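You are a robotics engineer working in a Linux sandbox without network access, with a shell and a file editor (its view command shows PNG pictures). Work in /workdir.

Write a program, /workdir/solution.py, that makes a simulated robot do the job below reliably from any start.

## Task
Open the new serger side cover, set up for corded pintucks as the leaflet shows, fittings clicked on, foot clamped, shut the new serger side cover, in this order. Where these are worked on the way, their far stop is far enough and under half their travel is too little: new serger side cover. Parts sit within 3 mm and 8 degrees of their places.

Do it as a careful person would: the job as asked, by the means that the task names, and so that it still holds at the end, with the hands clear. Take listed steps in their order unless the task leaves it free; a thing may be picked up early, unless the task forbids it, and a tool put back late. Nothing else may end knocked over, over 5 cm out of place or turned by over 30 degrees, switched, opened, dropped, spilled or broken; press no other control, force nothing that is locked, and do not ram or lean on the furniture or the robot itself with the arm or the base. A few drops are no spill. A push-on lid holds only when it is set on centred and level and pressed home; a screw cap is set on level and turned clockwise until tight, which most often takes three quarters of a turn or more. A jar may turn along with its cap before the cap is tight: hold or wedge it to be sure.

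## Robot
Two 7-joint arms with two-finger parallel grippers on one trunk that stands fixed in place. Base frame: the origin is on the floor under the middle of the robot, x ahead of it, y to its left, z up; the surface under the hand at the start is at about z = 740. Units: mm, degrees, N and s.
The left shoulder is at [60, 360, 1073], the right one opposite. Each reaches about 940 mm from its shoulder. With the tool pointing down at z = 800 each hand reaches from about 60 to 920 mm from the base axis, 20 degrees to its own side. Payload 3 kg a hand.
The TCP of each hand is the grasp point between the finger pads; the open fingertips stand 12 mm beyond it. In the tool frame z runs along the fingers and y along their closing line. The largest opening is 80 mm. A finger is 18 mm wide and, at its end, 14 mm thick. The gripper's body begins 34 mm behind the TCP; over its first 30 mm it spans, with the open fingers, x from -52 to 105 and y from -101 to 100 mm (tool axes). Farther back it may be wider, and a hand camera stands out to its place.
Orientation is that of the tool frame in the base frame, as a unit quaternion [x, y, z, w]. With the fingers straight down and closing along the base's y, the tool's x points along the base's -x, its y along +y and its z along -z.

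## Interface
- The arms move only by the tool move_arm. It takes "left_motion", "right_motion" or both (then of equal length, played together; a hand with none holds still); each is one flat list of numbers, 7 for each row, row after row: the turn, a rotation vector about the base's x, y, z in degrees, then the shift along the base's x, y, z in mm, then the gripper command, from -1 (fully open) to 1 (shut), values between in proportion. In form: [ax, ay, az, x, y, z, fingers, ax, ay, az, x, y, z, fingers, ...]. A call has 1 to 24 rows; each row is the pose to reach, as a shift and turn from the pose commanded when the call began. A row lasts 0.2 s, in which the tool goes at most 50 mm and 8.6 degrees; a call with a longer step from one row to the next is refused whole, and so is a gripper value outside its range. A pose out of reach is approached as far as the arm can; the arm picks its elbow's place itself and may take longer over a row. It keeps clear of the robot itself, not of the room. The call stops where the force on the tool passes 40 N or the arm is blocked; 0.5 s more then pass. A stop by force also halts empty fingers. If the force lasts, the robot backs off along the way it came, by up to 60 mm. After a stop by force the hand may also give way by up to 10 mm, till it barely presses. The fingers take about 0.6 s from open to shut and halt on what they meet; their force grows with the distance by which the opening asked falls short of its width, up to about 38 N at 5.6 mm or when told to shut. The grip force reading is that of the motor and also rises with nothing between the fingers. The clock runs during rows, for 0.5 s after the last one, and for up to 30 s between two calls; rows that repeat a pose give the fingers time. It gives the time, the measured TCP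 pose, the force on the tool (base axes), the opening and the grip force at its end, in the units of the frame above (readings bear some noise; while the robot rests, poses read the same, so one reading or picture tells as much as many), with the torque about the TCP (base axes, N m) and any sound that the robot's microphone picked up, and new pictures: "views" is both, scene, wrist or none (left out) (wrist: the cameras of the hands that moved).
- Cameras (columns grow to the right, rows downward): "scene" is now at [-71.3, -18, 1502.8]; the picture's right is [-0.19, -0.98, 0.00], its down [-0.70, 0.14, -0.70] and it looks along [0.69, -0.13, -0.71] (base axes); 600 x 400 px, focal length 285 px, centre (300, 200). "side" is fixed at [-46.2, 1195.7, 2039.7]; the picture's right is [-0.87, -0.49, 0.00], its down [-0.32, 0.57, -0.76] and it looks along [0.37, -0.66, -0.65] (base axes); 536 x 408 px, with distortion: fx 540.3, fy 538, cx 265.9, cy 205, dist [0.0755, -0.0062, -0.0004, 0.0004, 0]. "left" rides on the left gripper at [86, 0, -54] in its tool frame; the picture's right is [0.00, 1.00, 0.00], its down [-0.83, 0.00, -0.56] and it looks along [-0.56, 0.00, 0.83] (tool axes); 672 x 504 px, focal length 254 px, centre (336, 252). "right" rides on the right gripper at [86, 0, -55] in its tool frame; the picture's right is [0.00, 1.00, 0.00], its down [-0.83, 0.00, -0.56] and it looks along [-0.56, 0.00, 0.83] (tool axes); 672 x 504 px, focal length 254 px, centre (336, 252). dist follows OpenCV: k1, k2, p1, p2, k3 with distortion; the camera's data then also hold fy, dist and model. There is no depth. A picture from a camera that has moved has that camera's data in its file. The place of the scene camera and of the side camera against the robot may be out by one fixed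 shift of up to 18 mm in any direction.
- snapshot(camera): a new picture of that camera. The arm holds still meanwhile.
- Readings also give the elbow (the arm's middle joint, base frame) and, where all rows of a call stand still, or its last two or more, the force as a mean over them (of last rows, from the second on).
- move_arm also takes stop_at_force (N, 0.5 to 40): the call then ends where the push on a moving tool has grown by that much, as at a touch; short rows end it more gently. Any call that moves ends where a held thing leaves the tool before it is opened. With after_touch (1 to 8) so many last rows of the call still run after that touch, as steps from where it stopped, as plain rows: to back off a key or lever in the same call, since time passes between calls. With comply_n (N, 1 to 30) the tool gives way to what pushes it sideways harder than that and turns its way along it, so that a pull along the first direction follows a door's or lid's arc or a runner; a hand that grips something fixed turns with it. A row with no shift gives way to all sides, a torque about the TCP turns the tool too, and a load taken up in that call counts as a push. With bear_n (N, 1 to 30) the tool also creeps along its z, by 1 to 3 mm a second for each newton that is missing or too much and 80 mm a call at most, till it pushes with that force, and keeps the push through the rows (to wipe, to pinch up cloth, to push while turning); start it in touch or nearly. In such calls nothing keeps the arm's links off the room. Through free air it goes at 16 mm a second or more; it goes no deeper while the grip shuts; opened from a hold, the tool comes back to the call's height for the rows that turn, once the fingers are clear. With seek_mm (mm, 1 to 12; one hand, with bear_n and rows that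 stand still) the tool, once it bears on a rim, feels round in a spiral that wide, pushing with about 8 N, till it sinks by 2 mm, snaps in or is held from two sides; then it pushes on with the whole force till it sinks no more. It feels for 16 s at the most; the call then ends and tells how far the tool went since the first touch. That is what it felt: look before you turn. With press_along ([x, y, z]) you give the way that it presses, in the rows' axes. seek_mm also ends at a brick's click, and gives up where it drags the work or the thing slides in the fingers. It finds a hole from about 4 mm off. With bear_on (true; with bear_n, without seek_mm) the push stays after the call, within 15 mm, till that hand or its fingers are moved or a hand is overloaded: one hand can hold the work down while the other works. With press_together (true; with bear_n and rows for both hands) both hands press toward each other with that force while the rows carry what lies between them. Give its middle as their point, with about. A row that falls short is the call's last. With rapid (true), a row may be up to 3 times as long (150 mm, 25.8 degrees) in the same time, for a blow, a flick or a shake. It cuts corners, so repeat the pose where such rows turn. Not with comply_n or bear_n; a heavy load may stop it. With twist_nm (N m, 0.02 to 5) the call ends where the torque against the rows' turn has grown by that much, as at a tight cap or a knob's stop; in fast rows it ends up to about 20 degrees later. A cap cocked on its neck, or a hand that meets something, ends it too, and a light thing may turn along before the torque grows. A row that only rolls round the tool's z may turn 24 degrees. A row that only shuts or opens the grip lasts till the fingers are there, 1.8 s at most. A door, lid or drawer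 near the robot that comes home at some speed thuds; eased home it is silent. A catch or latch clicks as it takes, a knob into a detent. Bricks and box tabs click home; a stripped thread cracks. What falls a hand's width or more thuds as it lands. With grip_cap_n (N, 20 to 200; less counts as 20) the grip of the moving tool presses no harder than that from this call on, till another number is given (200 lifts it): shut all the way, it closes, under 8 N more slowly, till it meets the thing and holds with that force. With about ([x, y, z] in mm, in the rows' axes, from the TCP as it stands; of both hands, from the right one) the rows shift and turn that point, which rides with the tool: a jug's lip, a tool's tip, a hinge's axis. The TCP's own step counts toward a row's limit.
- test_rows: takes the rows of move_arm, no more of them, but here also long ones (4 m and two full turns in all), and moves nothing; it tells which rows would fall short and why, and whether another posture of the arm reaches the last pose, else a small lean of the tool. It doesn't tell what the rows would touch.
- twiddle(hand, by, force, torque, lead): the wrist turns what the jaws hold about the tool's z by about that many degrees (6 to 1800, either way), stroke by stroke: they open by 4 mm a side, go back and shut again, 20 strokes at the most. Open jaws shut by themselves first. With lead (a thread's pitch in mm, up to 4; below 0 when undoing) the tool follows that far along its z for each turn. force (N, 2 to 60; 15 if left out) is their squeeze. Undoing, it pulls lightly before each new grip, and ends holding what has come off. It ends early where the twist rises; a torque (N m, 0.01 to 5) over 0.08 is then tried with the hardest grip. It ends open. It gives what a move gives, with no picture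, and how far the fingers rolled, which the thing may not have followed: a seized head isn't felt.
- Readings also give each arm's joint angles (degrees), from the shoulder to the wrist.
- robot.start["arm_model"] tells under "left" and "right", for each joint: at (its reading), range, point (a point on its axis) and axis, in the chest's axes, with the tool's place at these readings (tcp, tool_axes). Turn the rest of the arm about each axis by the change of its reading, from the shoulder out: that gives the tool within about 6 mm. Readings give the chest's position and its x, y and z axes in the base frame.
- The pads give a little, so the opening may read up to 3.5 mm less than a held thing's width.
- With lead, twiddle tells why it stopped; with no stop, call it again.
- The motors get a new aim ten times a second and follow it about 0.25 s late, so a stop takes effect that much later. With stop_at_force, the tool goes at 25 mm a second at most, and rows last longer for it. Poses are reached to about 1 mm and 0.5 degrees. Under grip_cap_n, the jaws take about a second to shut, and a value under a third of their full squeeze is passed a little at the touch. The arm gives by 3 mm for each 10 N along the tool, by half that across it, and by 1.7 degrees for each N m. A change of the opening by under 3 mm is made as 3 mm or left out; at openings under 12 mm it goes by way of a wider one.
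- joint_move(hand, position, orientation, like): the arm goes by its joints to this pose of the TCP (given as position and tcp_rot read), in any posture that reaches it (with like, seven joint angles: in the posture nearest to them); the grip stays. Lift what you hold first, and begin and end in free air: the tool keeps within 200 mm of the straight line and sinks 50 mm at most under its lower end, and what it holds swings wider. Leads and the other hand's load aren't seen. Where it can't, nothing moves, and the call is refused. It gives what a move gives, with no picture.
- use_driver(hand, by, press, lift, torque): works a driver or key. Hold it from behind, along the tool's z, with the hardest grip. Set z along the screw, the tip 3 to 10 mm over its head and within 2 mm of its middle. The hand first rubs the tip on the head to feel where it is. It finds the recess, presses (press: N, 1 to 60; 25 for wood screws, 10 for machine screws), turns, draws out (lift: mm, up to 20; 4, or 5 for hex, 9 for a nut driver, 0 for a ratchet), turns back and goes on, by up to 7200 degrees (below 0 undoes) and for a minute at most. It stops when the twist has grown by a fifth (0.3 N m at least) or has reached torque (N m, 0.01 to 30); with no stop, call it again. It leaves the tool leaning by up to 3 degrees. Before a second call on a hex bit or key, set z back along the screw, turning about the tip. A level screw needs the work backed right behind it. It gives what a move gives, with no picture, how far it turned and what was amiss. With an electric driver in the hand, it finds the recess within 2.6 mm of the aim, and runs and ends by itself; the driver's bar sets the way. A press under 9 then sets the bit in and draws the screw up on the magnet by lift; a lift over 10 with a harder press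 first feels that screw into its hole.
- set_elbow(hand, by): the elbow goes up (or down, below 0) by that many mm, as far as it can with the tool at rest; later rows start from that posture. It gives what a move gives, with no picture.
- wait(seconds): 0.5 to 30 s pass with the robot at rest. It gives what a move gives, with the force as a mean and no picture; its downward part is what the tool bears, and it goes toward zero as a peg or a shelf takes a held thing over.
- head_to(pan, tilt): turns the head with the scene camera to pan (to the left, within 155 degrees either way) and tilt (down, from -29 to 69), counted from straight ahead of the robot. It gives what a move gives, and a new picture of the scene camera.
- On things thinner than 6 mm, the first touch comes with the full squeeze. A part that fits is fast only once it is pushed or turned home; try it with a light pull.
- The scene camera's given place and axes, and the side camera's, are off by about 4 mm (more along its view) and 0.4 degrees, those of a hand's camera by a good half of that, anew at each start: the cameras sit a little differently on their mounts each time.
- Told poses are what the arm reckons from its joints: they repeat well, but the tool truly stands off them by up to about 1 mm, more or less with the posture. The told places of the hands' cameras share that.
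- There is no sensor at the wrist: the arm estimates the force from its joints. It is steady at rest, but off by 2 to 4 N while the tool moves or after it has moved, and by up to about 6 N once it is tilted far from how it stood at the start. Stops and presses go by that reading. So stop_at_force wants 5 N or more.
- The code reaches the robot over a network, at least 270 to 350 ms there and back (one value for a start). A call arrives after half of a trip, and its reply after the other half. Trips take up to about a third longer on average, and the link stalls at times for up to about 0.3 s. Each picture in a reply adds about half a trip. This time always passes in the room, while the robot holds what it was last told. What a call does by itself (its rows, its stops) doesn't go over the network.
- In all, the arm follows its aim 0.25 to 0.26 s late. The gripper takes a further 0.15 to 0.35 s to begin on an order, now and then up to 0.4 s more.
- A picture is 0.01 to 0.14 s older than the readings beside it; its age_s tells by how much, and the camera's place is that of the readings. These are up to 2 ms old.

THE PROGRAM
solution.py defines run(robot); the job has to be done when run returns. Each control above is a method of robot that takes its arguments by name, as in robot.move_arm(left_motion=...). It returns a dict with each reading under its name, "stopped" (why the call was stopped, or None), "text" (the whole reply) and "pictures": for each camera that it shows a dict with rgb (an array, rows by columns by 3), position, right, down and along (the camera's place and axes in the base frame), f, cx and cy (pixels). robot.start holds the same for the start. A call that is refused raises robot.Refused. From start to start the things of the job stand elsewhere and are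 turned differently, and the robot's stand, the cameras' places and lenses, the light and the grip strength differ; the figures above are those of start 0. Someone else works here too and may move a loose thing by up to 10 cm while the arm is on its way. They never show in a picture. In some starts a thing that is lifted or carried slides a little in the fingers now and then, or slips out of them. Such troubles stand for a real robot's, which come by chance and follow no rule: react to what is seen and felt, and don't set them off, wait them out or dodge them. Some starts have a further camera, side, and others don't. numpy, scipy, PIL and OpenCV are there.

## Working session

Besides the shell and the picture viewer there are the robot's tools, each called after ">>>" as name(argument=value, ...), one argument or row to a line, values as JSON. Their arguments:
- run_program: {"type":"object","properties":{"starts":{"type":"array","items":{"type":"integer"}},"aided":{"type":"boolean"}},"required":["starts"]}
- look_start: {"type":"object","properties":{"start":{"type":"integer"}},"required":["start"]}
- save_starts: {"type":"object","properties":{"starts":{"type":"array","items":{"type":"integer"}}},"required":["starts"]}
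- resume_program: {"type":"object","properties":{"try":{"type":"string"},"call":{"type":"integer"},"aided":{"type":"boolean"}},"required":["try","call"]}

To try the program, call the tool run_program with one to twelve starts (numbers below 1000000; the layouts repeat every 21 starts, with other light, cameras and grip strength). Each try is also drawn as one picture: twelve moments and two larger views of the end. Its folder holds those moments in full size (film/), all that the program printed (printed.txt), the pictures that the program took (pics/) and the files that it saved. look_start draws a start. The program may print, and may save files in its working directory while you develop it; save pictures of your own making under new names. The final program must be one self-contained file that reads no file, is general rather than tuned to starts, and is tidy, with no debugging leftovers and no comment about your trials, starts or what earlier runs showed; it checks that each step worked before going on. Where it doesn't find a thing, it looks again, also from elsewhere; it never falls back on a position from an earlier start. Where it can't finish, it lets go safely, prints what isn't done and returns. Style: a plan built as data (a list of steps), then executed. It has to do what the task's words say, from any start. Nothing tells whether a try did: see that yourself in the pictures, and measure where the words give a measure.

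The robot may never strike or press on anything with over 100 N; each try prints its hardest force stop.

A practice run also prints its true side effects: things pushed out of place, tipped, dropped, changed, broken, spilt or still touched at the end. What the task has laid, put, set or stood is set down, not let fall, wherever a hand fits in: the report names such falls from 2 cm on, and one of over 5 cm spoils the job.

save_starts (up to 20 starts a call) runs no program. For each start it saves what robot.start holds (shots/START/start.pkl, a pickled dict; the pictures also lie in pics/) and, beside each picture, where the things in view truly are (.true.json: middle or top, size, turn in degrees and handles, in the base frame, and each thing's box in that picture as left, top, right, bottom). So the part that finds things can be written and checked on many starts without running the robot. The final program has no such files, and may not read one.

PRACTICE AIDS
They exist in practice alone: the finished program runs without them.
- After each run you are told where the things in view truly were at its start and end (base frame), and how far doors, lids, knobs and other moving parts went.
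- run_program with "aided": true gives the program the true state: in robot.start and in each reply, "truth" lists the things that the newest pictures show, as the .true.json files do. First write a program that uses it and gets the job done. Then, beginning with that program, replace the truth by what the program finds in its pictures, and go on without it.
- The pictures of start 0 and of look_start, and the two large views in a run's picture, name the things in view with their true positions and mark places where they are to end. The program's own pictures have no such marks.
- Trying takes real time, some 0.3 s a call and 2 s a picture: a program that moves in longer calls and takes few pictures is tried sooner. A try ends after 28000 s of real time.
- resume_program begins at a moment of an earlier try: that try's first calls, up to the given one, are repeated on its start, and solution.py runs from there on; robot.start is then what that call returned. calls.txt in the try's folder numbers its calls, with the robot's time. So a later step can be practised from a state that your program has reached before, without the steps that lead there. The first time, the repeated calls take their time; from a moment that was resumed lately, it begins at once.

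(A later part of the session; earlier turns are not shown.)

```bash
cd /workdir; ls; wc src/*.py; cat mk.sh
```

```text
__pycache__
ba.py
built.py
cal0_left.npy
cal0_right.npy
dev.py
devtail.py
e1.py
e2.py
e3.py
e4.py
e_tmp.py
ed.py
exp
geo.py
lay.py
lg.sh
mk.sh
mont.py
ortho.py
pics
rs.sh
runinfo.sh
runs
shots
solution.py
src
start0
t2.py
t_bar.py
t_bench.py
t_cache.py
t_cal.py
t_choose.py
t_close.py
t_col.py
t_dbg.py
t_dbg2.py
t_drop.py
t_fin.py
t_find.py
t_fit.py
t_fixed.py
t_hold.py
t_ik.py
t_lay.py
t_mach.py
t_near.py
t_place.py
t_run.py
t_shape.py
t_sim.py
t_stage.py
t_stand.py
t_state.py
t_survey.py
t_tmp.py
t_var.py
v
xlib.py
   156    579   4371 src/a_math.py
   140    920   6951 src/b_body.py
   102    474   4179 src/c_scene.py
   291   1743  15254 src/d_hand.py
   105    619   5448 src/e_eye.py
   199   1366  10877 src/f_fit.py
    62    379   3112 src/f_mount.py
   189   1381  10423 src/g_parts.py
   298   2044  16886 src/h_bench.py
   189   1373  11592 src/i_stance.py
   331   1811  16578 src/j_work.py
   288   1533  14460 src/k_job.py
  2350  14222 120131 total
#!/bin/bash
cd /workdir; if [ "$1" = final ]; then cat src/*.py > solution.py; else cat src/*.py devtail.py > solution.py; fi; python -m py_compile solution.py && python -m pyflakes solution.py 2>/dev/null | head; wc -l solution.py
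```

```bash
cd /workdir; cat src/a_math.py src/b_body.py src/c_scene.py
```

```text
"""Sets a serger up for corded pintucks with two arms.

Lengths are in mm, angles in degrees, forces in N. Places on the serger are given in its own
frame (u to its back, v to its left, z up from the floor), whose origin is on the side cover's hinge.
"""
import collections
import contextlib
import copy
import functools
import itertools
import math

import cv2
import numpy as np
from scipy import ndimage
from scipy.optimize import least_squares
from scipy.sparse.csgraph import dijkstra
from scipy.spatial import cKDTree, distance_matrix
from scipy.spatial.transform import Rotation

X, Y, Z = np.eye(3)
TABLE = 740.0
CHANCE = np.random.default_rng(1)


class Trouble(Exception):
    """A step did not do what it should."""


class Refusal(Trouble):
    """The robot hasn't begun on an order."""


# ---------------------------------------------------------------- geometry

def vec(*values):
    return np.array(values, float)


def unit(v):
    v = np.asarray(v, float)
    return v / np.linalg.norm(v, axis=-1, keepdims=True)


def turn(axis, degrees):
    """The rotation matrix about a unit axis."""
    a = math.radians(degrees)
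    k = np.array([[0, -axis[2], axis[1]], [axis[2], 0, -axis[0]], [-axis[1], axis[0], 0]])
    return np.eye(3) + math.sin(a) * k + (1 - math.cos(a)) * k @ k


def rotation_vector(matrix):
    """Axis times angle, in degrees."""
    return np.degrees(cv2.Rodrigues(np.ascontiguousarray(matrix))[0].ravel())


def from_vector(degrees):
    return cv2.Rodrigues(np.radians(np.asarray(degrees, float)))[0]


def heading(v):
    return math.degrees(math.atan2(v[1], v[0]))


def wrapped(degrees):
    return (degrees + 180.0) % 360.0 - 180.0


def corners(low, high):
    return np.array(list(itertools.product(*zip(low, high))), float)


def rings(*profile, count=28):
    """The corners of a round piece, from (radius, height) pairs."""
    around = np.arange(count) * 2 * math.pi / count
    return np.array([(r * math.cos(a), r * math.sin(a), z) for r, z in profile for a in around])


def grid(low, high, spacing):
    x, y = np.meshgrid(*[np.arange(a, b + spacing / 2, spacing) for a, b in zip(low[:2], high[:2])], indexing="ij")
    return np.stack([x, y, 0 * x], -1)


class Pose:
    """A place and an orientation; also the frame that they span."""

    def __init__(self, p, R=np.eye(3)):
        self.p, self.R = np.array(p, float), np.array(R, float)

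    def __matmul__(self, other):
        return Pose(self.at(other.p), self.R @ other.R)

    def at(self, points):
        return np.asarray(points, float) @ self.R.T + self.p

    def local(self, points):
        return (np.asarray(points, float) - self.p) @ self.R

    def inverse(self):
        return Pose(-self.p @ self.R, self.R.T)

    def shifted(self, by):
        return Pose(self.p + by, self.R)

    def backed(self, by):
        return self.shifted(-by * self.R[:, 2])

    @property
    def upright(self):
        return self.R[2, 2] > 0.95

    @property
    def yaw(self):
        return heading(self.R[:, 0])


ORIGIN = Pose((0, 0, 0))


def level(x, y, z, yaw=0.0):
    return Pose((x, y, z), turn(Z, yaw))


def pointing(azimuth, tilt):
    """Tool axes with a level closing line, the fingers tilted from straight down toward the azimuth.

    The camera is under the fingers when the tilt is positive, and over them when it is negative.
    """
    return turn(Z, azimuth) @ turn(Y, 180.0 - tilt)


def placed(R, point, tip):
    """The tool pose that brings a spot of the tool to a point."""
    return Pose(point - R @ vec(*tip), R)


def spun(pose, degrees, centre):
    """A pose turned about the upright line through a point."""
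    return Pose(centre, turn(Z, degrees)) @ pose.shifted(-centre)


def all_round(pose, centre, step):
    return [spun(pose, yaw, centre) for yaw in range(0, 360, step)]


def between(a, b, step=45.0, swing=8.0):
    """Poses along the straight way from a to b, without a."""
    w = rotation_vector(b.R @ a.R.T)
    n = max(1, math.ceil(np.linalg.norm(b.p - a.p) / step), math.ceil(np.linalg.norm(w) / swing))
    return [Pose(a.p + (b.p - a.p) * k / n, from_vector(w * k / n) @ a.R) for k in range(1, n + 1)]


def sweep(way, step=20.0, swing=6.0):
    """The same along a way from pose to pose, with its start."""
    return [way[0], *(pose for a, b in zip(way, way[1:]) for pose in between(a, b, step, swing))]


# ---------------------------------------------------------------- the robot's body

def ball_box(low, high, radius, spacing):
    """Balls (x, y, z, radius) that line a box from inside."""
    axes = [np.linspace(a + radius, b - radius, math.ceil((b - a - 2 * radius) / spacing) + 1)
            for a, b in zip(low, high)]
    grid = np.stack(np.meshgrid(*axes, indexing="ij"), -1).reshape(-1, 3)
    outer = ((grid == grid.min(0)) | (grid == grid.max(0))).any(1)
    return np.c_[grid[outer], np.full(outer.sum(), radius)]


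def ball_line(a, b, radius, count):
    centres = np.linspace(a, b, count, axis=-2)
    return np.concatenate([centres, np.broadcast_to(radius, centres.shape[:-1])[..., None]], -1)


PALM = np.vstack([
    ball_box((-20, -102, -102), (20, 101, -34), 9, 13),
    ball_line((0, 0, -70), (0, 0, -100), (24, 30, 33), 3),
    ball_box((-53, -17, -82), (-28, 17, -43), 5, 9),
    ball_line((28, 0, -95), (84, 0, -70), 7, 7),
    ball_box((74, -14, -83), (111, 14, -47), 8, 11),
    ball_line((0, 0, -148), (0, 0, -240), 46, 5),
    [(34 * math.cos(a), 34 * math.sin(a), -118, 11) for a in np.arange(16) * math.pi / 8],
    ball_line((0, 45, -128), (0, 70, -128), 24, 2),
    ball_line((0, -45, -114), (0, -92, -114), 10, 4)])
FINGER = np.vstack([
    ball_box((-9, 0, -6), (9, 14, 12), 2.5, 6.5),
    ball_line((-5, 14, -10), (-5, 21, -28), 5.5, 3),
    ball_line((5, 14, -10), (5, 21, -28), 5.5, 3)])
PAD_MIDDLE, PAD_TIP = (0, 0, 3), (9, 0, 12)
HAND_CAMERA = Pose((86, 0, -54), np.array([[0, 1, 0], [-0.827, 0, -0.5622], [-0.5622, 0, 0.827]]).T)


def hand_balls(gap):
    finger = FINGER + (0, gap / 2, 0, 0)
    return np.vstack([PALM, finger, finger * (1, -1, 1, 1)])


def carried(balls, pose):
    return np.c_[pose.at(balls[:, :3]), balls[:, 3]]


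def swept(balls, shifts):
    """Sets of balls at each of the shifts; the shifts are counted by the last axis but two."""
    return balls[..., None, :, :] + np.pad(shifts, [(0, 0)] * (np.ndim(shifts) - 1) + [(0, 1)])[..., None, :]


def shifts_along(way):
    """Shifts at short steps from none through those of the way."""
    return np.vstack([np.linspace(a, b, int(np.linalg.norm(b - a) / 15) + 2) for a, b in zip([0 * Z, *way], way)])


class Chain:
    """Kinematics of one arm. Postures are rows of seven joint angles, and come in stacks."""

    STRAIN = vec(0.3, 0.2, 1.5, 0.0, 0.2, 0.0, 0.05)
    FOLD = 171.0
    SEEDS = np.random.default_rng(0).uniform((-40, 0, -70, 80, -160, 0, -205), (100, 60, 70, 150, 160, 90, 115), (120, 7))

    def __init__(self, model, chest):
        self.zero = np.array(model["at"], float)
        self.low, self.high = np.array(model["range"], float).T
        self.high[3] = min(self.high[3], self.FOLD)
        self.points = chest.at(model["point"])
        self.axes = unit(np.array(model["axis"], float) @ chest.R.T)
        self.crosses = np.cross(np.eye(3), self.axes[:, None])
        axes = Rotation.from_matrix(np.array(model["tool_axes"], float).T).as_matrix()
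        self.tool = chest @ Pose(model["tcp"], axes)
        self.handed = -np.sign(model["point"][0][1])

    def forward(self, postures):
        """The tool's places and axes, and a point on each joint's axis with that axis."""
        angles = np.radians(postures - self.zero)[..., None, None]
        turns = np.eye(3) + np.sin(angles) * self.crosses + (1 - np.cos(angles)) * (self.crosses @ self.crosses)
        R, t = np.eye(3), np.zeros(3)
        points, axes = np.empty((2, *np.shape(postures), 3))
        for i in range(7):
            points[..., i, :], axes[..., i, :] = R @ self.points[i] + t, R @ self.axes[i]
            R = R @ turns[..., i, :, :]
            t = points[..., i, :] - R @ self.points[i]
        return R @ self.tool.p + t, R @ self.tool.R, points, axes

    def poses(self, postures):
        return [Pose(p, R) for p, R in zip(*self.forward(postures)[:2])]

    def solve(self, pose, postures, rounds=8):
        """The postures nearest to the given ones that reach a pose, and which of them do."""
        low, high = np.minimum(self.low + 3, postures), np.maximum(self.high - 3, postures)
        for _ in range(rounds):
            p, R, points, axes = self.forward(postures)
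            twist = Rotation.from_matrix(pose.R @ R.swapaxes(1, 2)).as_rotvec()
            error = np.c_[(pose.p - p) / 400, twist][..., None]
            there = np.abs(error).max((1, 2)) < 0.002
            if there.all():
                break
            slopes = np.concatenate([np.cross(axes, p[:, None] - points) / 400, axes], -1)
            for _ in range(2):
                step = np.degrees(slopes @ np.linalg.solve(slopes.swapaxes(1, 2) @ slopes + 4e-4 * np.eye(6), error))[..., 0]
                slopes[((postures <= low) & (step < 0)) | ((postures >= high) & (step > 0))] = 0
            postures = np.clip(postures + step / np.maximum(np.abs(step).max(1, keepdims=True) / 25, 1), low, high)
        return postures, there

    def follow(self, poses, postures):
        """The rows of postures in which the arm goes through the poses, from those postures that it can."""
        rows = np.reshape(postures, (-1, 1, 7))
        for pose in poses:
            if len(rows):
                postures, there = self.solve(pose, rows[:, -1])
                smooth = np.abs(postures - rows[:, -1]).max(1) < 20
                rows = np.concatenate([rows, postures[:, None]], 1)[there & smooth]
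        return rows[:, 1:]

    def reaching(self, pose):
        """Postures of all kinds that reach a pose."""
        postures, there = self.solve(pose, self.SEEDS, 22)
        return postures[there & (np.abs(postures[:, 2]) < 110)]

    def strain(self, postures):
        """How unnatural postures are; it rises steeply near the joints' limits."""
        shares = (2 * postures - self.low - self.high) / (self.high - self.low)
        return (self.STRAIN * shares ** 2 + 0.7 * shares ** 16).sum(-1)

    def spare(self, pose):
        """How much farther the arm could stretch."""
        to_shoulder = self.points[0] - pose.backed(207).p
        along = to_shoulder @ pose.R[:, 2]
        return 712 - math.hypot(along, math.sqrt(to_shoulder @ to_shoulder - along ** 2) - 88)

    def balls(self, postures):
        """Balls that hold the elbow, the forearm and the wrist. The forearm is cranked inward."""
        _, _, points, axes = self.forward(postures)
        elbow, wrist, inward = points[..., 3, :], points[..., 5, :], axes[..., 5, :] * self.handed
        back = axes[..., 4, :] * np.sign(np.sum(axes[..., 4, :] * (elbow - wrist), -1, keepdims=True))
        lines = [(wrist, wrist + 78 * inward, 54, 3),
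                 (wrist + 80 * inward + 50 * back, wrist + 50 * inward + 190 * back, 48, 4),
                 (wrist + 230 * back, wrist + 330 * back, 62, 3),
                 (elbow - 50 * axes[..., 3, :], elbow + 50 * axes[..., 3, :], 66, 2)]
        return np.concatenate([ball_line(*line) for line in lines], -2)

# ---------------------------------------------------------------- things in the way

def joined(a, b):
    """The signed distance to a corner, from the signed distances to its two faces."""
    return np.hypot(np.maximum(a, 0), np.maximum(b, 0)) + np.minimum(np.maximum(a, b), 0)


class Solid:
    """Something that fills part of the box of the given half sizes round its frame's origin."""

    def __init__(self, frame, half):
        self.frame, self.half = frame, vec(*half)
        reach = np.abs(frame.R) @ self.half
        self.low, self.high = frame.p - reach, frame.p + reach

    def moved(self, pose):
        other = copy.copy(self)
        Solid.__init__(other, pose @ self.frame, self.half)
        return other

    def corners(self):
        return self.frame.at(corners(-self.half, self.half))


class Block(Solid):
    """A box between two corners, its edges along y rounded."""

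    def __init__(self, low, high, rounding=0.0):
        super().__init__(Pose((vec(*low) + high) / 2), (vec(*high) - low) / 2)
        self.rounding = rounding

    def distance(self, points):
        d = np.abs(self.frame.local(points)) - self.half
        return joined(joined(d[..., 0] + self.rounding, d[..., 2] + self.rounding) - self.rounding, d[..., 1])

    def balls(self):
        return carried(ball_box(-self.half, self.half, min(*self.half, 4), 10), self.frame)


class Post(Solid):
    """A cylinder or cone on its foot."""

    def __init__(self, foot, height, radius, top_radius=None):
        self.radii = radius, top_radius or radius
        super().__init__(Pose(vec(*foot) + height / 2 * Z), (max(self.radii), max(self.radii), height / 2))

    def radius(self, z):
        return np.interp(z, (-self.half[2], self.half[2]), self.radii)

    def distance(self, points):
        x, y, z = np.moveaxis(self.frame.local(points), -1, 0)
        return joined(np.hypot(x, y) - self.radius(z), np.abs(z) - self.half[2])

    def balls(self):
        size = min(*self.half, 3)
        heights = np.linspace(size - self.half[2], self.half[2] - size, math.ceil((self.half[2] - size) / 6) + 1)
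        points = rings(*[(self.radius(z) - size, z) for z in heights], count=1 if self.half[0] <= size else 14)
        return np.c_[self.frame.at(points), np.full(len(points), size)]


class Relief:
    """Things of no known shape, given as heights over a grid on the table."""

    def __init__(self, cells, heights):
        self.spacing = cells[1, 0, 0] - cells[0, 0, 0]
        self.low, self.high = cells[0, 0] + TABLE * Z, cells[-1, -1] + max(heights.max(), TABLE) * Z
        levels = np.arange(TABLE, self.high[2] + 80, self.spacing)
        self.field = ndimage.distance_transform_edt(levels > heights[..., None], self.spacing) - self.spacing / 2

    def distance(self, points):
        return ndimage.map_coordinates(self.field, (points - self.low).T / self.spacing, order=1, mode="nearest")


class Balls:
    """A body made of balls."""

    def __init__(self, balls):
        self.balls = balls
        self.low, self.high = (balls[:, :3] - balls[:, 3:]).min(0), (balls[:, :3] + balls[:, 3:]).max(0)

    def distance(self, points):
        return (np.linalg.norm(points[:, None] - self.balls[:, :3], axis=-1) - self.balls[:, 3]).min(1)


def clearance(solids, balls, enough=40.0):
    """The least distance from balls (one set, or a stack of sets) to the solids."""
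    balls = np.asarray(balls)
    flat = balls.reshape(-1, 4)
    least = np.full(len(flat), enough)
    low, high = flat[:, :3] - flat[:, 3:] - enough, flat[:, :3] + flat[:, 3:] + enough
    lowest, highest = low.min(0, initial=np.inf), high.max(0, initial=-np.inf)
    for solid in solids:
        if (solid.low < highest).all() and (solid.high > lowest).all():
            near = np.flatnonzero(((low < solid.high) & (high > solid.low)).all(1))
            least[near] = np.minimum(least[near], solid.distance(flat[near, :3]) - flat[near, 3])
    return least.reshape(balls.shape[:-1]).min(-1)


def distances(solids, points, enough=40.0):
    """The distance from each of the points to the solids."""
    return clearance(solids, np.insert(points, 3, 0, axis=-1)[..., None, :], enough)
```

```bash
cd /workdir; cat src/d_hand.py src/e_eye.py
```

```text
# ---------------------------------------------------------------- moving

OPEN, FREE = 80.0, 16.0
NO_LOAD = np.empty((0, 4))
HOMES = {"left": (400, 380, 1250), "right": (400, -450, 1250)}
HEAD = Block((-250, -130, 0), (20, 100, 1650))
Step = collections.namedtuple("Step", "pose posture room")


def wanted_room(at_end, shifts):
    """The clearance to keep on a way, at shifts from one of its ends."""
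    return np.minimum(22.0, at_end - 2 + 0.12 * np.linalg.norm(shifts, axis=-1))


def toll(steps):
    """The length of a way; stretches close to things count for more."""
    return sum(np.linalg.norm(b.pose.p - a.pose.p) * max(1.0, 2.5 - b.room / 25) for a, b in zip(steps, steps[1:]))


class Hand:
    """One arm with its gripper and its camera."""

    def __init__(self, rig, side):
        start = rig.robot.start
        self.rig, self.side = rig, side
        chest = Pose(start["chest position"], np.array(start["chest axes"], float).T)
        self.chain = Chain(start["arm_model"][side], chest)
        self.middle = 55.0 * self.chain.handed
        self.opening, self.load = OPEN, NO_LOAD
        self.correction = ORIGIN
        self.read(start)
        self.aim = self.pose
        self.home = Pose(HOMES[side], pointing(0, 0))
        self.rest = min(self.chain.reaching(self.home), key=self.chain.strain)

    def read(self, reply):
        def reading(name):
            return np.array(reply[f"{self.side}_{name}"], float)
        self.pose = Pose(reading("position"), Rotation.from_quat(reading("tcp_rot")).as_matrix())
        self.joints, self.force = reading("joint angles"), reading("contact_force")
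        self.gap = float(reading("finger_gap"))

    def balls(self):
        """The hand and what it holds, in the tool's frame."""
        return np.vstack([hand_balls(max(self.gap, self.opening)), self.load])

    def bulk(self):
        """The whole arm as something for the other one to keep away from."""
        hand = np.vstack([ball_line((0, -70, -55), (0, 70, -55), 62, 3), [(0, 0, -15, 55), (80, 0, -65, 48)],
                          ball_line((0, 0, -130), (0, 0, -230), 75, 3)])
        return Balls(np.vstack([carried(np.vstack([hand, self.load]), self.pose), self.chain.balls(self.joints) + (0, 0, 0, 20)]))

    def hand_room(self, solids, poses):
        own = self.balls()
        return clearance([*solids, HEAD], [carried(own, pose) for pose in poses])

    def links_room(self, solids, postures):
        return clearance([*solids, HEAD], self.chain.balls(postures)) - 4

    def postures_for(self, solids, way, postures=None):
        """Postures in which the arm can begin a way, the best first: (merit, clearance on the way, posture)."""
        rows = self.chain.follow(sweep(way), self.chain.reaching(way[0]) if postures is None else postures)
        if not len(rows):
            return []
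        rooms = self.links_room(solids, rows).min(1)
        merits = np.minimum(rooms, 12) / 16 + np.minimum(rooms, 30) / 150 - self.chain.strain(rows).max(1)
        return [(merits[k], rooms[k], rows[k, 0]) for k in np.argsort(-merits) if rooms[k] > 1]

    def arm_room(self, solids, way):
        """The clearance of the arm along a way, in its best posture."""
        return next((room for _, room, _ in self.postures_for(solids, way)), -1.0)

    def play(self, poses, **options):
        """Goes through the poses, a row each. False if the arm was stopped on the way."""
        command = float(np.clip(1 - self.opening / 40, -1, 1))
        views = options.pop("views", None)
        for first in range(0, len(poses), 24):
            part = poses[first:first + 24]
            rows = [float(x) for pose in part
                    for x in (*rotation_vector(pose.R @ self.aim.R.T), *(pose.p - self.aim.p), command)]
            if views and first + 24 >= len(poses):
                options["views"] = views
            self.rig.call("move_arm", **{f"{self.side}_motion": rows}, **options)
            if self.rig.halt:
                return False
            self.aim = part[-1]
        return True

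    def go(self, *way, step=25.0, pause=True, **options):
        """Goes straight from pose to pose, pausing for a row at each or only at the last."""
        legs = [between(a, b, step) + [b] * (pause or b is way[-1]) for a, b in zip((self.aim, *way), way)]
        return self.play(sum(legs, []), **options)

    def must_go(self, *way, **options):
        if not self.go(*way, **options):
            raise Trouble(f"the {self.side} hand was stopped: {self.rig.halt}")

    def go_exactly(self, goal, **options):
        """Goes to a pose in free air, and then takes out what it has missed by."""
        self.must_go(goal, **options)
        self.aim = self.pose
        if np.linalg.norm(self.pose.p - goal.p) > 0.3:
            self.must_go(goal)
            self.aim = self.pose

    def touch(self, goal, step=4.0, force=6.0):
        """Goes toward the goal till it meets something. Returns how far short of the goal that is."""
        short = np.inf
        for more in (0, 3, 6, 6):
            stopped = not self.go(goal, step=step, stop_at_force=force + more)
            before, short = short, np.linalg.norm(goal.p - self.pose.p)
            if not stopped or short < 5 or before - short < 1:
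                break
        return short

    def press(self, limit=36.0):
        """Pushes down a little at a time, till something snaps home. False if nothing does."""
        start, heard = self.aim, len(self.rig.sounds)
        for _ in range(10):
            if not self.go(self.aim.shifted(-2.5 * Z), step=1.3) or self.force[2] > limit or self.rig.heard(heard):
                break
        self.go(Pose(self.pose.p, start.R))
        return self.rig.heard(heard)

    def grip(self, opening):
        self.opening = opening
        self.play([self.aim] * 2)

    def look(self):
        self.play([self.aim], views="wrist")
        return View(self, self.rig.reply["pictures"][self.side])

    def steps_along(self, solids, poses, posture, least):
        """Steps through a row of poses, as far as the arm gets with at least these clearances."""
        steps = []
        for pose, room, need in zip(poses, self.hand_room(solids, poses), np.broadcast_to(least, len(poses))):
            rows = self.chain.follow([pose], posture)
            if room < need or not len(rows) or len(steps) > 2 and self.links_room(solids, rows[0, 0]) < 1:
                break
            posture = rows[0, 0]
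            steps.append(Step(pose, posture, room))
        return steps

    def exits(self, solids, pose, posture):
        """Rows of steps from a pose up into free air, straight or first aside; the roomiest first."""
        own = carried(self.balls(), pose)
        here = clearance(solids, own)

        def merit(aside):
            shifts = shifts_along([aside, aside + 180 * Z])
            lack = (wanted_room(here, shifts) - clearance(solids, swept(own, shifts))).max()
            return -max(lack, 0) - 0.02 * np.linalg.norm(aside)
        for aside in sorted([0 * Z, *rings((30, 10), (70, 20), (130, 30), count=8)], key=merit, reverse=True)[:8]:
            turning = pose.shifted(aside)
            poses = sweep([pose, turning, turning.shifted(max(1330 - turning.p[2], 0) * Z)])
            least = np.minimum(wanted_room(here, np.array([other.p for other in poses]) - pose.p), 5)
            steps = self.steps_along(solids, poses, posture, least)
            if any(step.room > FREE for step in steps):
                yield steps

    def swing(self, solids, start, end):
        """The steps by which the joints go evenly from one posture to another, if that is well clear of everything."""
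        postures = np.linspace(start, end, int(np.abs(end - start).max() / 2) + 2)
        links, poses = self.links_room(solids, postures), self.chain.poses(postures)
        if links.min() < min(FREE, links[0] - 1, links[-1] - 1) or self.hand_room(solids, poses[-1:0:-5]).min() < FREE:
            return []
        rooms = self.hand_room(solids, poses)
        return [Step(*step) for step in zip(poses, postures, rooms)] if rooms[1:].min() > FREE else []

    def stopovers(self, solids, postures, count=300):
        """Postures in free air, strewn at random round the ways between the given ones and the posture of rest."""
        a, b = np.vstack([postures, [self.rest] * (len(postures) // 3)])[CHANCE.integers(len(postures) * 4 // 3, size=(2, count))]
        strewn = a + (b - a) * CHANCE.random((count, 1)) + CHANCE.normal(0, 25, (count, 7)) * CHANCE.random((count, 1))
        strewn = np.clip(strewn, self.chain.low + 8, self.chain.high - 8)
        poses = self.chain.poses(strewn)
        rooms = np.minimum(self.links_room(solids, strewn), self.hand_room(solids, poses))
        return strewn[(rooms > 1.5 * FREE) & [pose.p[0] > 300 and pose.p[2] < 1400 and pose.R[2, 2] < 0.2 for pose in poses]]

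    def across(self, solids, outs, backs):
        """The shortest route that leaves by one of the exits and comes in by another, or None.

        A swing from posture to posture is tested once it is part of the shortest route that is left;
        where one fails, the others from and to its ends become less promising.
        """
        leaving, coming = ([steps[:k + 1] for steps in exits for k in np.flatnonzero([s.room > FREE for s in steps])[::3]]
                           for exits in (outs, backs))
        gates = [way[-1].posture for way in leaving + coming]
        postures = np.vstack([gates, self.rest, self.stopovers(solids, gates)])
        places, turned = self.chain.forward(postures)[0], postures * (2, 2, 2, 2, 0.6, 1, 0.6)
        efforts, source, swings = 60 + distance_matrix(turned, turned), len(postures), {}
        costs = np.pad(efforts + 1.4 * distance_matrix(places, places), (0, 2))
        costs[source, :len(leaving)] = [1 + toll(way) for way in leaving]
        costs[len(leaving):len(gates), source + 1] = [1 + toll(way) for way in coming]
        while len(swings) < 600:
            _, before = dijkstra(costs, indices=source, return_predecessors=True)
            path = [before[source + 1]]
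            while path[0] >= 0 and before[path[0]] != source:
                path.insert(0, before[path[0]])
            if path[0] < 0:
                break
            pairs = list(zip(path, path[1:]))
            if all(pair in swings for pair in pairs):
                middle = [step for pair in pairs for step in swings[pair][1:]]
                return leaving[path[0]] + middle[:-1] + coming[path[-1] - len(leaving)][::-1]
            for a, b in sorted(set(pairs) - set(swings)):
                swings[a, b] = self.swing(solids, postures[a], postures[b])
                costs[a, b] = efforts[a, b] + toll(swings[a, b]) if swings[a, b] else 0
                for row in () if swings[a, b] else (costs[a], costs[:, b]):
                    row[row > 0] += 30
        return None

    def plan(self, solids, goal, then=()):
        """The steps of a route to the goal, in a posture in which the poses after it can be reached; or None."""
        ends = self.hand_room(solids, [self.aim, goal])
        choices = self.postures_for(solids, [goal, *then]) if ends[1] > 2 else []
        if not choices:
            return None
        poses = sweep([self.aim, goal])
        places = np.array([pose.p for pose in poses])
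        wanted = np.minimum(wanted_room(ends[0], places - self.aim.p), wanted_room(ends[1], places - goal.p))
        straight = self.steps_along(solids, poses, self.joints, wanted - 1)
        onward = len(straight) == len(poses) and self.postures_for(solids, [goal, *then], straight[-1].posture)
        if onward and onward[0][0] > choices[0][0] - 0.15:
            return straight
        tried, outs = [], list(itertools.islice(self.exits(solids, self.aim, self.joints), 3))
        for _, _, posture in sorted(choices, key=lambda choice: np.linalg.norm(choice[2] - self.joints) / 1200 - choice[0]):
            if outs and len(tried) < 3 and all(np.abs(posture - other).max() > 30 for other in tried):
                tried.append(posture)
                backs = list(itertools.islice(self.exits(solids, goal, posture), 3))
                if route := backs and self.across(solids, outs, backs):
                    return route
        return straight if onward else None

    def hop(self, step):
        """Goes to a step by its joints. False if the robot knows no such way."""
        try:
            self.rig.call("joint_move", hand=self.side, position=step.pose.p.tolist(), like=step.posture.tolist(),
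                          orientation=Rotation.from_matrix(step.pose.R).as_quat().tolist())
        except Refusal:
            return False
        if self.rig.halt:
            raise Trouble(f"the {self.side} hand was stopped: {self.rig.halt}")
        self.aim = step.pose
        return True

    def take_route(self, solids, route):
        """Goes by its joints where it is in free air, so that the elbow is under control; elsewhere by slow rows."""
        for free, stretch in itertools.groupby(route[1:], key=lambda step: step.room > FREE):
            steps = list(stretch)
            if not free:
                self.must_go(*(step.pose for step in steps), step=12, pause=False)
            while free and steps:
                near = np.cumprod([np.abs(step.posture - self.joints).max() < 60 for step in steps]).sum()
                clear = (k for k in range(near - 1, -1, -2) if self.swing(solids, self.joints, steps[k].posture))
                k = next((k for k in itertools.islice(clear, 0, 9, 3) if self.hop(steps[k])), None)
                if k is None:
                    k = min(3, len(steps) - 1)
                    self.must_go(*(step.pose for step in steps[:k + 1]), step=12, pause=False)
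                steps = steps[k + 1:]
        self.aim = self.pose


class Rig:
    """The robot: it keeps both hands' readings, and what was last heard, up to date."""

    def __init__(self, robot):
        self.robot, self.reply, self.sounds, self.halt = robot, robot.start, [], None
        self.left, self.right = Hand(self, "left"), Hand(self, "right")

    def call(self, control, **arguments):
        try:
            self.reply = getattr(self.robot, control)(**arguments)
        except self.robot.Refused as refusal:
            raise Refusal(f"{control} was refused: {refusal}") from None
        lines = self.reply["text"].splitlines()
        self.sounds += [line for line in lines if line.startswith("heard")]
        self.halt = self.reply["stopped"] or next((line for line in lines if "out of reach" in line), None)
        for hand in (self.left, self.right):
            if f"{hand.side}_position" in self.reply:
                hand.read(self.reply)
            if self.halt:
                hand.aim = hand.pose
        if self.halt and "left the tool" in self.halt:
            self.left.load = self.right.load = NO_LOAD
            raise Trouble("what was gripped has slipped out of the fingers")
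        return self.reply

    def heard(self, since):
        """Whether something has clicked or snapped since that many sounds were heard."""
        return any("click" in sound or "snap" in sound for sound in self.sounds[since:])


# ---------------------------------------------------------------- seeing

COLOURS = {"red": (0.70, 0.25, 0.26), "orange": (0.52, 0.25, 0.09), "yellow": (0.56, 0.45, 0.11),
           "blue": (0.15, 0.30, 0.43), "purple": (0.17, 0.08, 0.25), "wood": (0.80, 0.63, 0.47)}
DARKEST = {"grey": 0.54, "black": 0.25}


class View:
    """A picture from a hand's camera."""

    def __init__(self, hand, picture):
        axes = np.array([picture[name] for name in ("right", "down", "along")], float).T
        self.hand, self.told = hand, Pose(hand.pose.at(HAND_CAMERA.p), Rotation.from_matrix(axes).as_matrix())
        self.pose, self.tool, self.gap = self.told @ hand.correction, hand.pose, hand.gap
        self.focal, self.centre = picture["f"], vec(picture["cx"], picture["cy"]) - 0.5
        self.raw = np.asarray(picture["rgb"], np.uint8)
        self.clear = self.uncovered(hand.gap)
        shown = self.raw[self.clear][::7].astype(np.float32)
        sums = shown.sum(1)
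        self.white = np.median(shown[sums >= np.percentile(sums, 75)], axis=0)
        self.masks = {}

    def uncovered(self, gap):
        """Where the hand's own fingers and body don't hide the room."""
        mask = np.ones(self.raw.shape[:2], np.uint8)
        pieces = [corners((-20, -40, -40), (21, 40, -33))]
        for side in (1, -1):
            pad = corners((-10, -1, -7), (10, 15, 13))
            shank = np.vstack([corners((-11, 4, -7), (11, 15, -5)), corners((-12, 10, -36), (12, 29, -30))])
            pieces += [(piece + (0, gap / 2, 0)) * (1, side, 1) for piece in (pad, shank)]
        for piece in pieces:
            local = HAND_CAMERA.local(piece)
            pixels = local[:, :2] / local[:, 2:] * self.focal + self.centre
            cv2.fillConvexPoly(mask, cv2.convexHull(pixels.round().astype(np.int32)), 0)
        mask[int(self.centre[1] + 0.8 * self.focal):] = 0
        return cv2.erode(mask, np.ones((5, 5), np.uint8), borderValue=0) > 0

    def project(self, points):
        """The pixels of points; those behind the camera fall far outside the picture."""
        local = self.pose.local(points)
        depth = local[..., 2:]
        return np.where(depth > 10, local[..., :2] / np.maximum(depth, 10) * self.focal + self.centre, -1e4)

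    def rays(self, pixels):
        flat = (np.asarray(pixels, float) - self.centre) / self.focal
        return unit(np.concatenate([flat, np.ones_like(flat[..., :1])], -1) @ self.pose.R.T)

    def at_height(self, pixels, z):
        rays = self.rays(pixels)
        return self.pose.p + rays * (z - self.pose.p[2]) / np.minimum(rays[..., 2:], -1e-3)

    def shows(self, pixels, mask=None):
        """Whether the pixels lie in the uncovered part of the picture, or in a mask."""
        rows, columns = self.clear.shape
        column, row = np.moveaxis(np.clip(pixels + 0.5, 0, (columns - 1, rows - 1)).astype(int), -1, 0)
        return (self.clear if mask is None else mask)[row, column]

    def covered_by(self, solids):
        mask = np.zeros(self.clear.shape, np.uint8)
        for pixels in (self.project(solid.corners()) for solid in solids):
            if pixels.min() > -5e3:
                cv2.fillConvexPoly(mask, cv2.convexHull(np.int32(pixels)), 1)
        return mask > 0

    def tinted(self, colour, points):
        """Whether the picture has a colour where these points would be."""
        if colour not in self.masks:
            self.masks[colour] = looks(self.raw / self.white, colour) & self.clear
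        return self.shows(self.project(points), self.masks[colour])

    def compare(self, earlier):
        """Marks as "new" what stands out in this view, but didn't in an earlier one from the same place."""
        def standing_out(rgb):
            rgb = cv2.GaussianBlur(np.float32(rgb), (0, 0), 0.8)
            return np.abs(rgb - cv2.medianBlur(np.uint8(np.clip(rgb * 200, 0, 255)), 61) / 200).max(-1)
        pixels = np.moveaxis(np.indices(self.clear.shape)[::-1], 0, -1)
        before = earlier.colours(earlier.project(self.at_height(pixels, TABLE)))
        rise = standing_out(self.raw / self.white) - ndimage.maximum_filter(standing_out(before), 3)
        self.masks["new"] = (rise > 0.04) & self.clear

    def colours(self, pixels):
        """The colours at rows of pixels, as shares of white."""
        return cv2.remap(self.raw, np.float32(pixels), None, cv2.INTER_LINEAR) / self.white


def strength(rgb, colour):
    """How much of a colour there is: about 1 on it and 0 beside it, in proportion where they mix."""
    if colour in DARKEST:
        return rgb.mean(-1) * -1.6
    chroma = vec(*COLOURS[colour]) - np.mean(COLOURS[colour])
    return rgb @ (chroma / (chroma @ chroma))


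def looks(rgb, colour, leeway=1.0):
    """Which of the colours could be this one, in any light or shade."""
    hsv = cv2.cvtColor(np.float32(rgb).reshape(1, -1, 3), cv2.COLOR_RGB2HSV).reshape(rgb.shape)
    hue, saturation, value = np.moveaxis(hsv, -1, 0)
    if colour in DARKEST:
        return (value < DARKEST[colour] * leeway) & (saturation * value < 0.08 * leeway)
    own_hue, own_saturation, _ = cv2.cvtColor(np.float32([[COLOURS[colour]]]), cv2.COLOR_RGB2HSV)[0, 0]
    spread = 12 if own_hue < 60 or colour == "red" else 30
    return ((np.abs(wrapped(hue - own_hue)) < spread * leeway) & (saturation * value > 0.05 / leeway) &
            (saturation > 0.5 * own_saturation / leeway ** 2) & (saturation < 1.55 * own_saturation * leeway))
```

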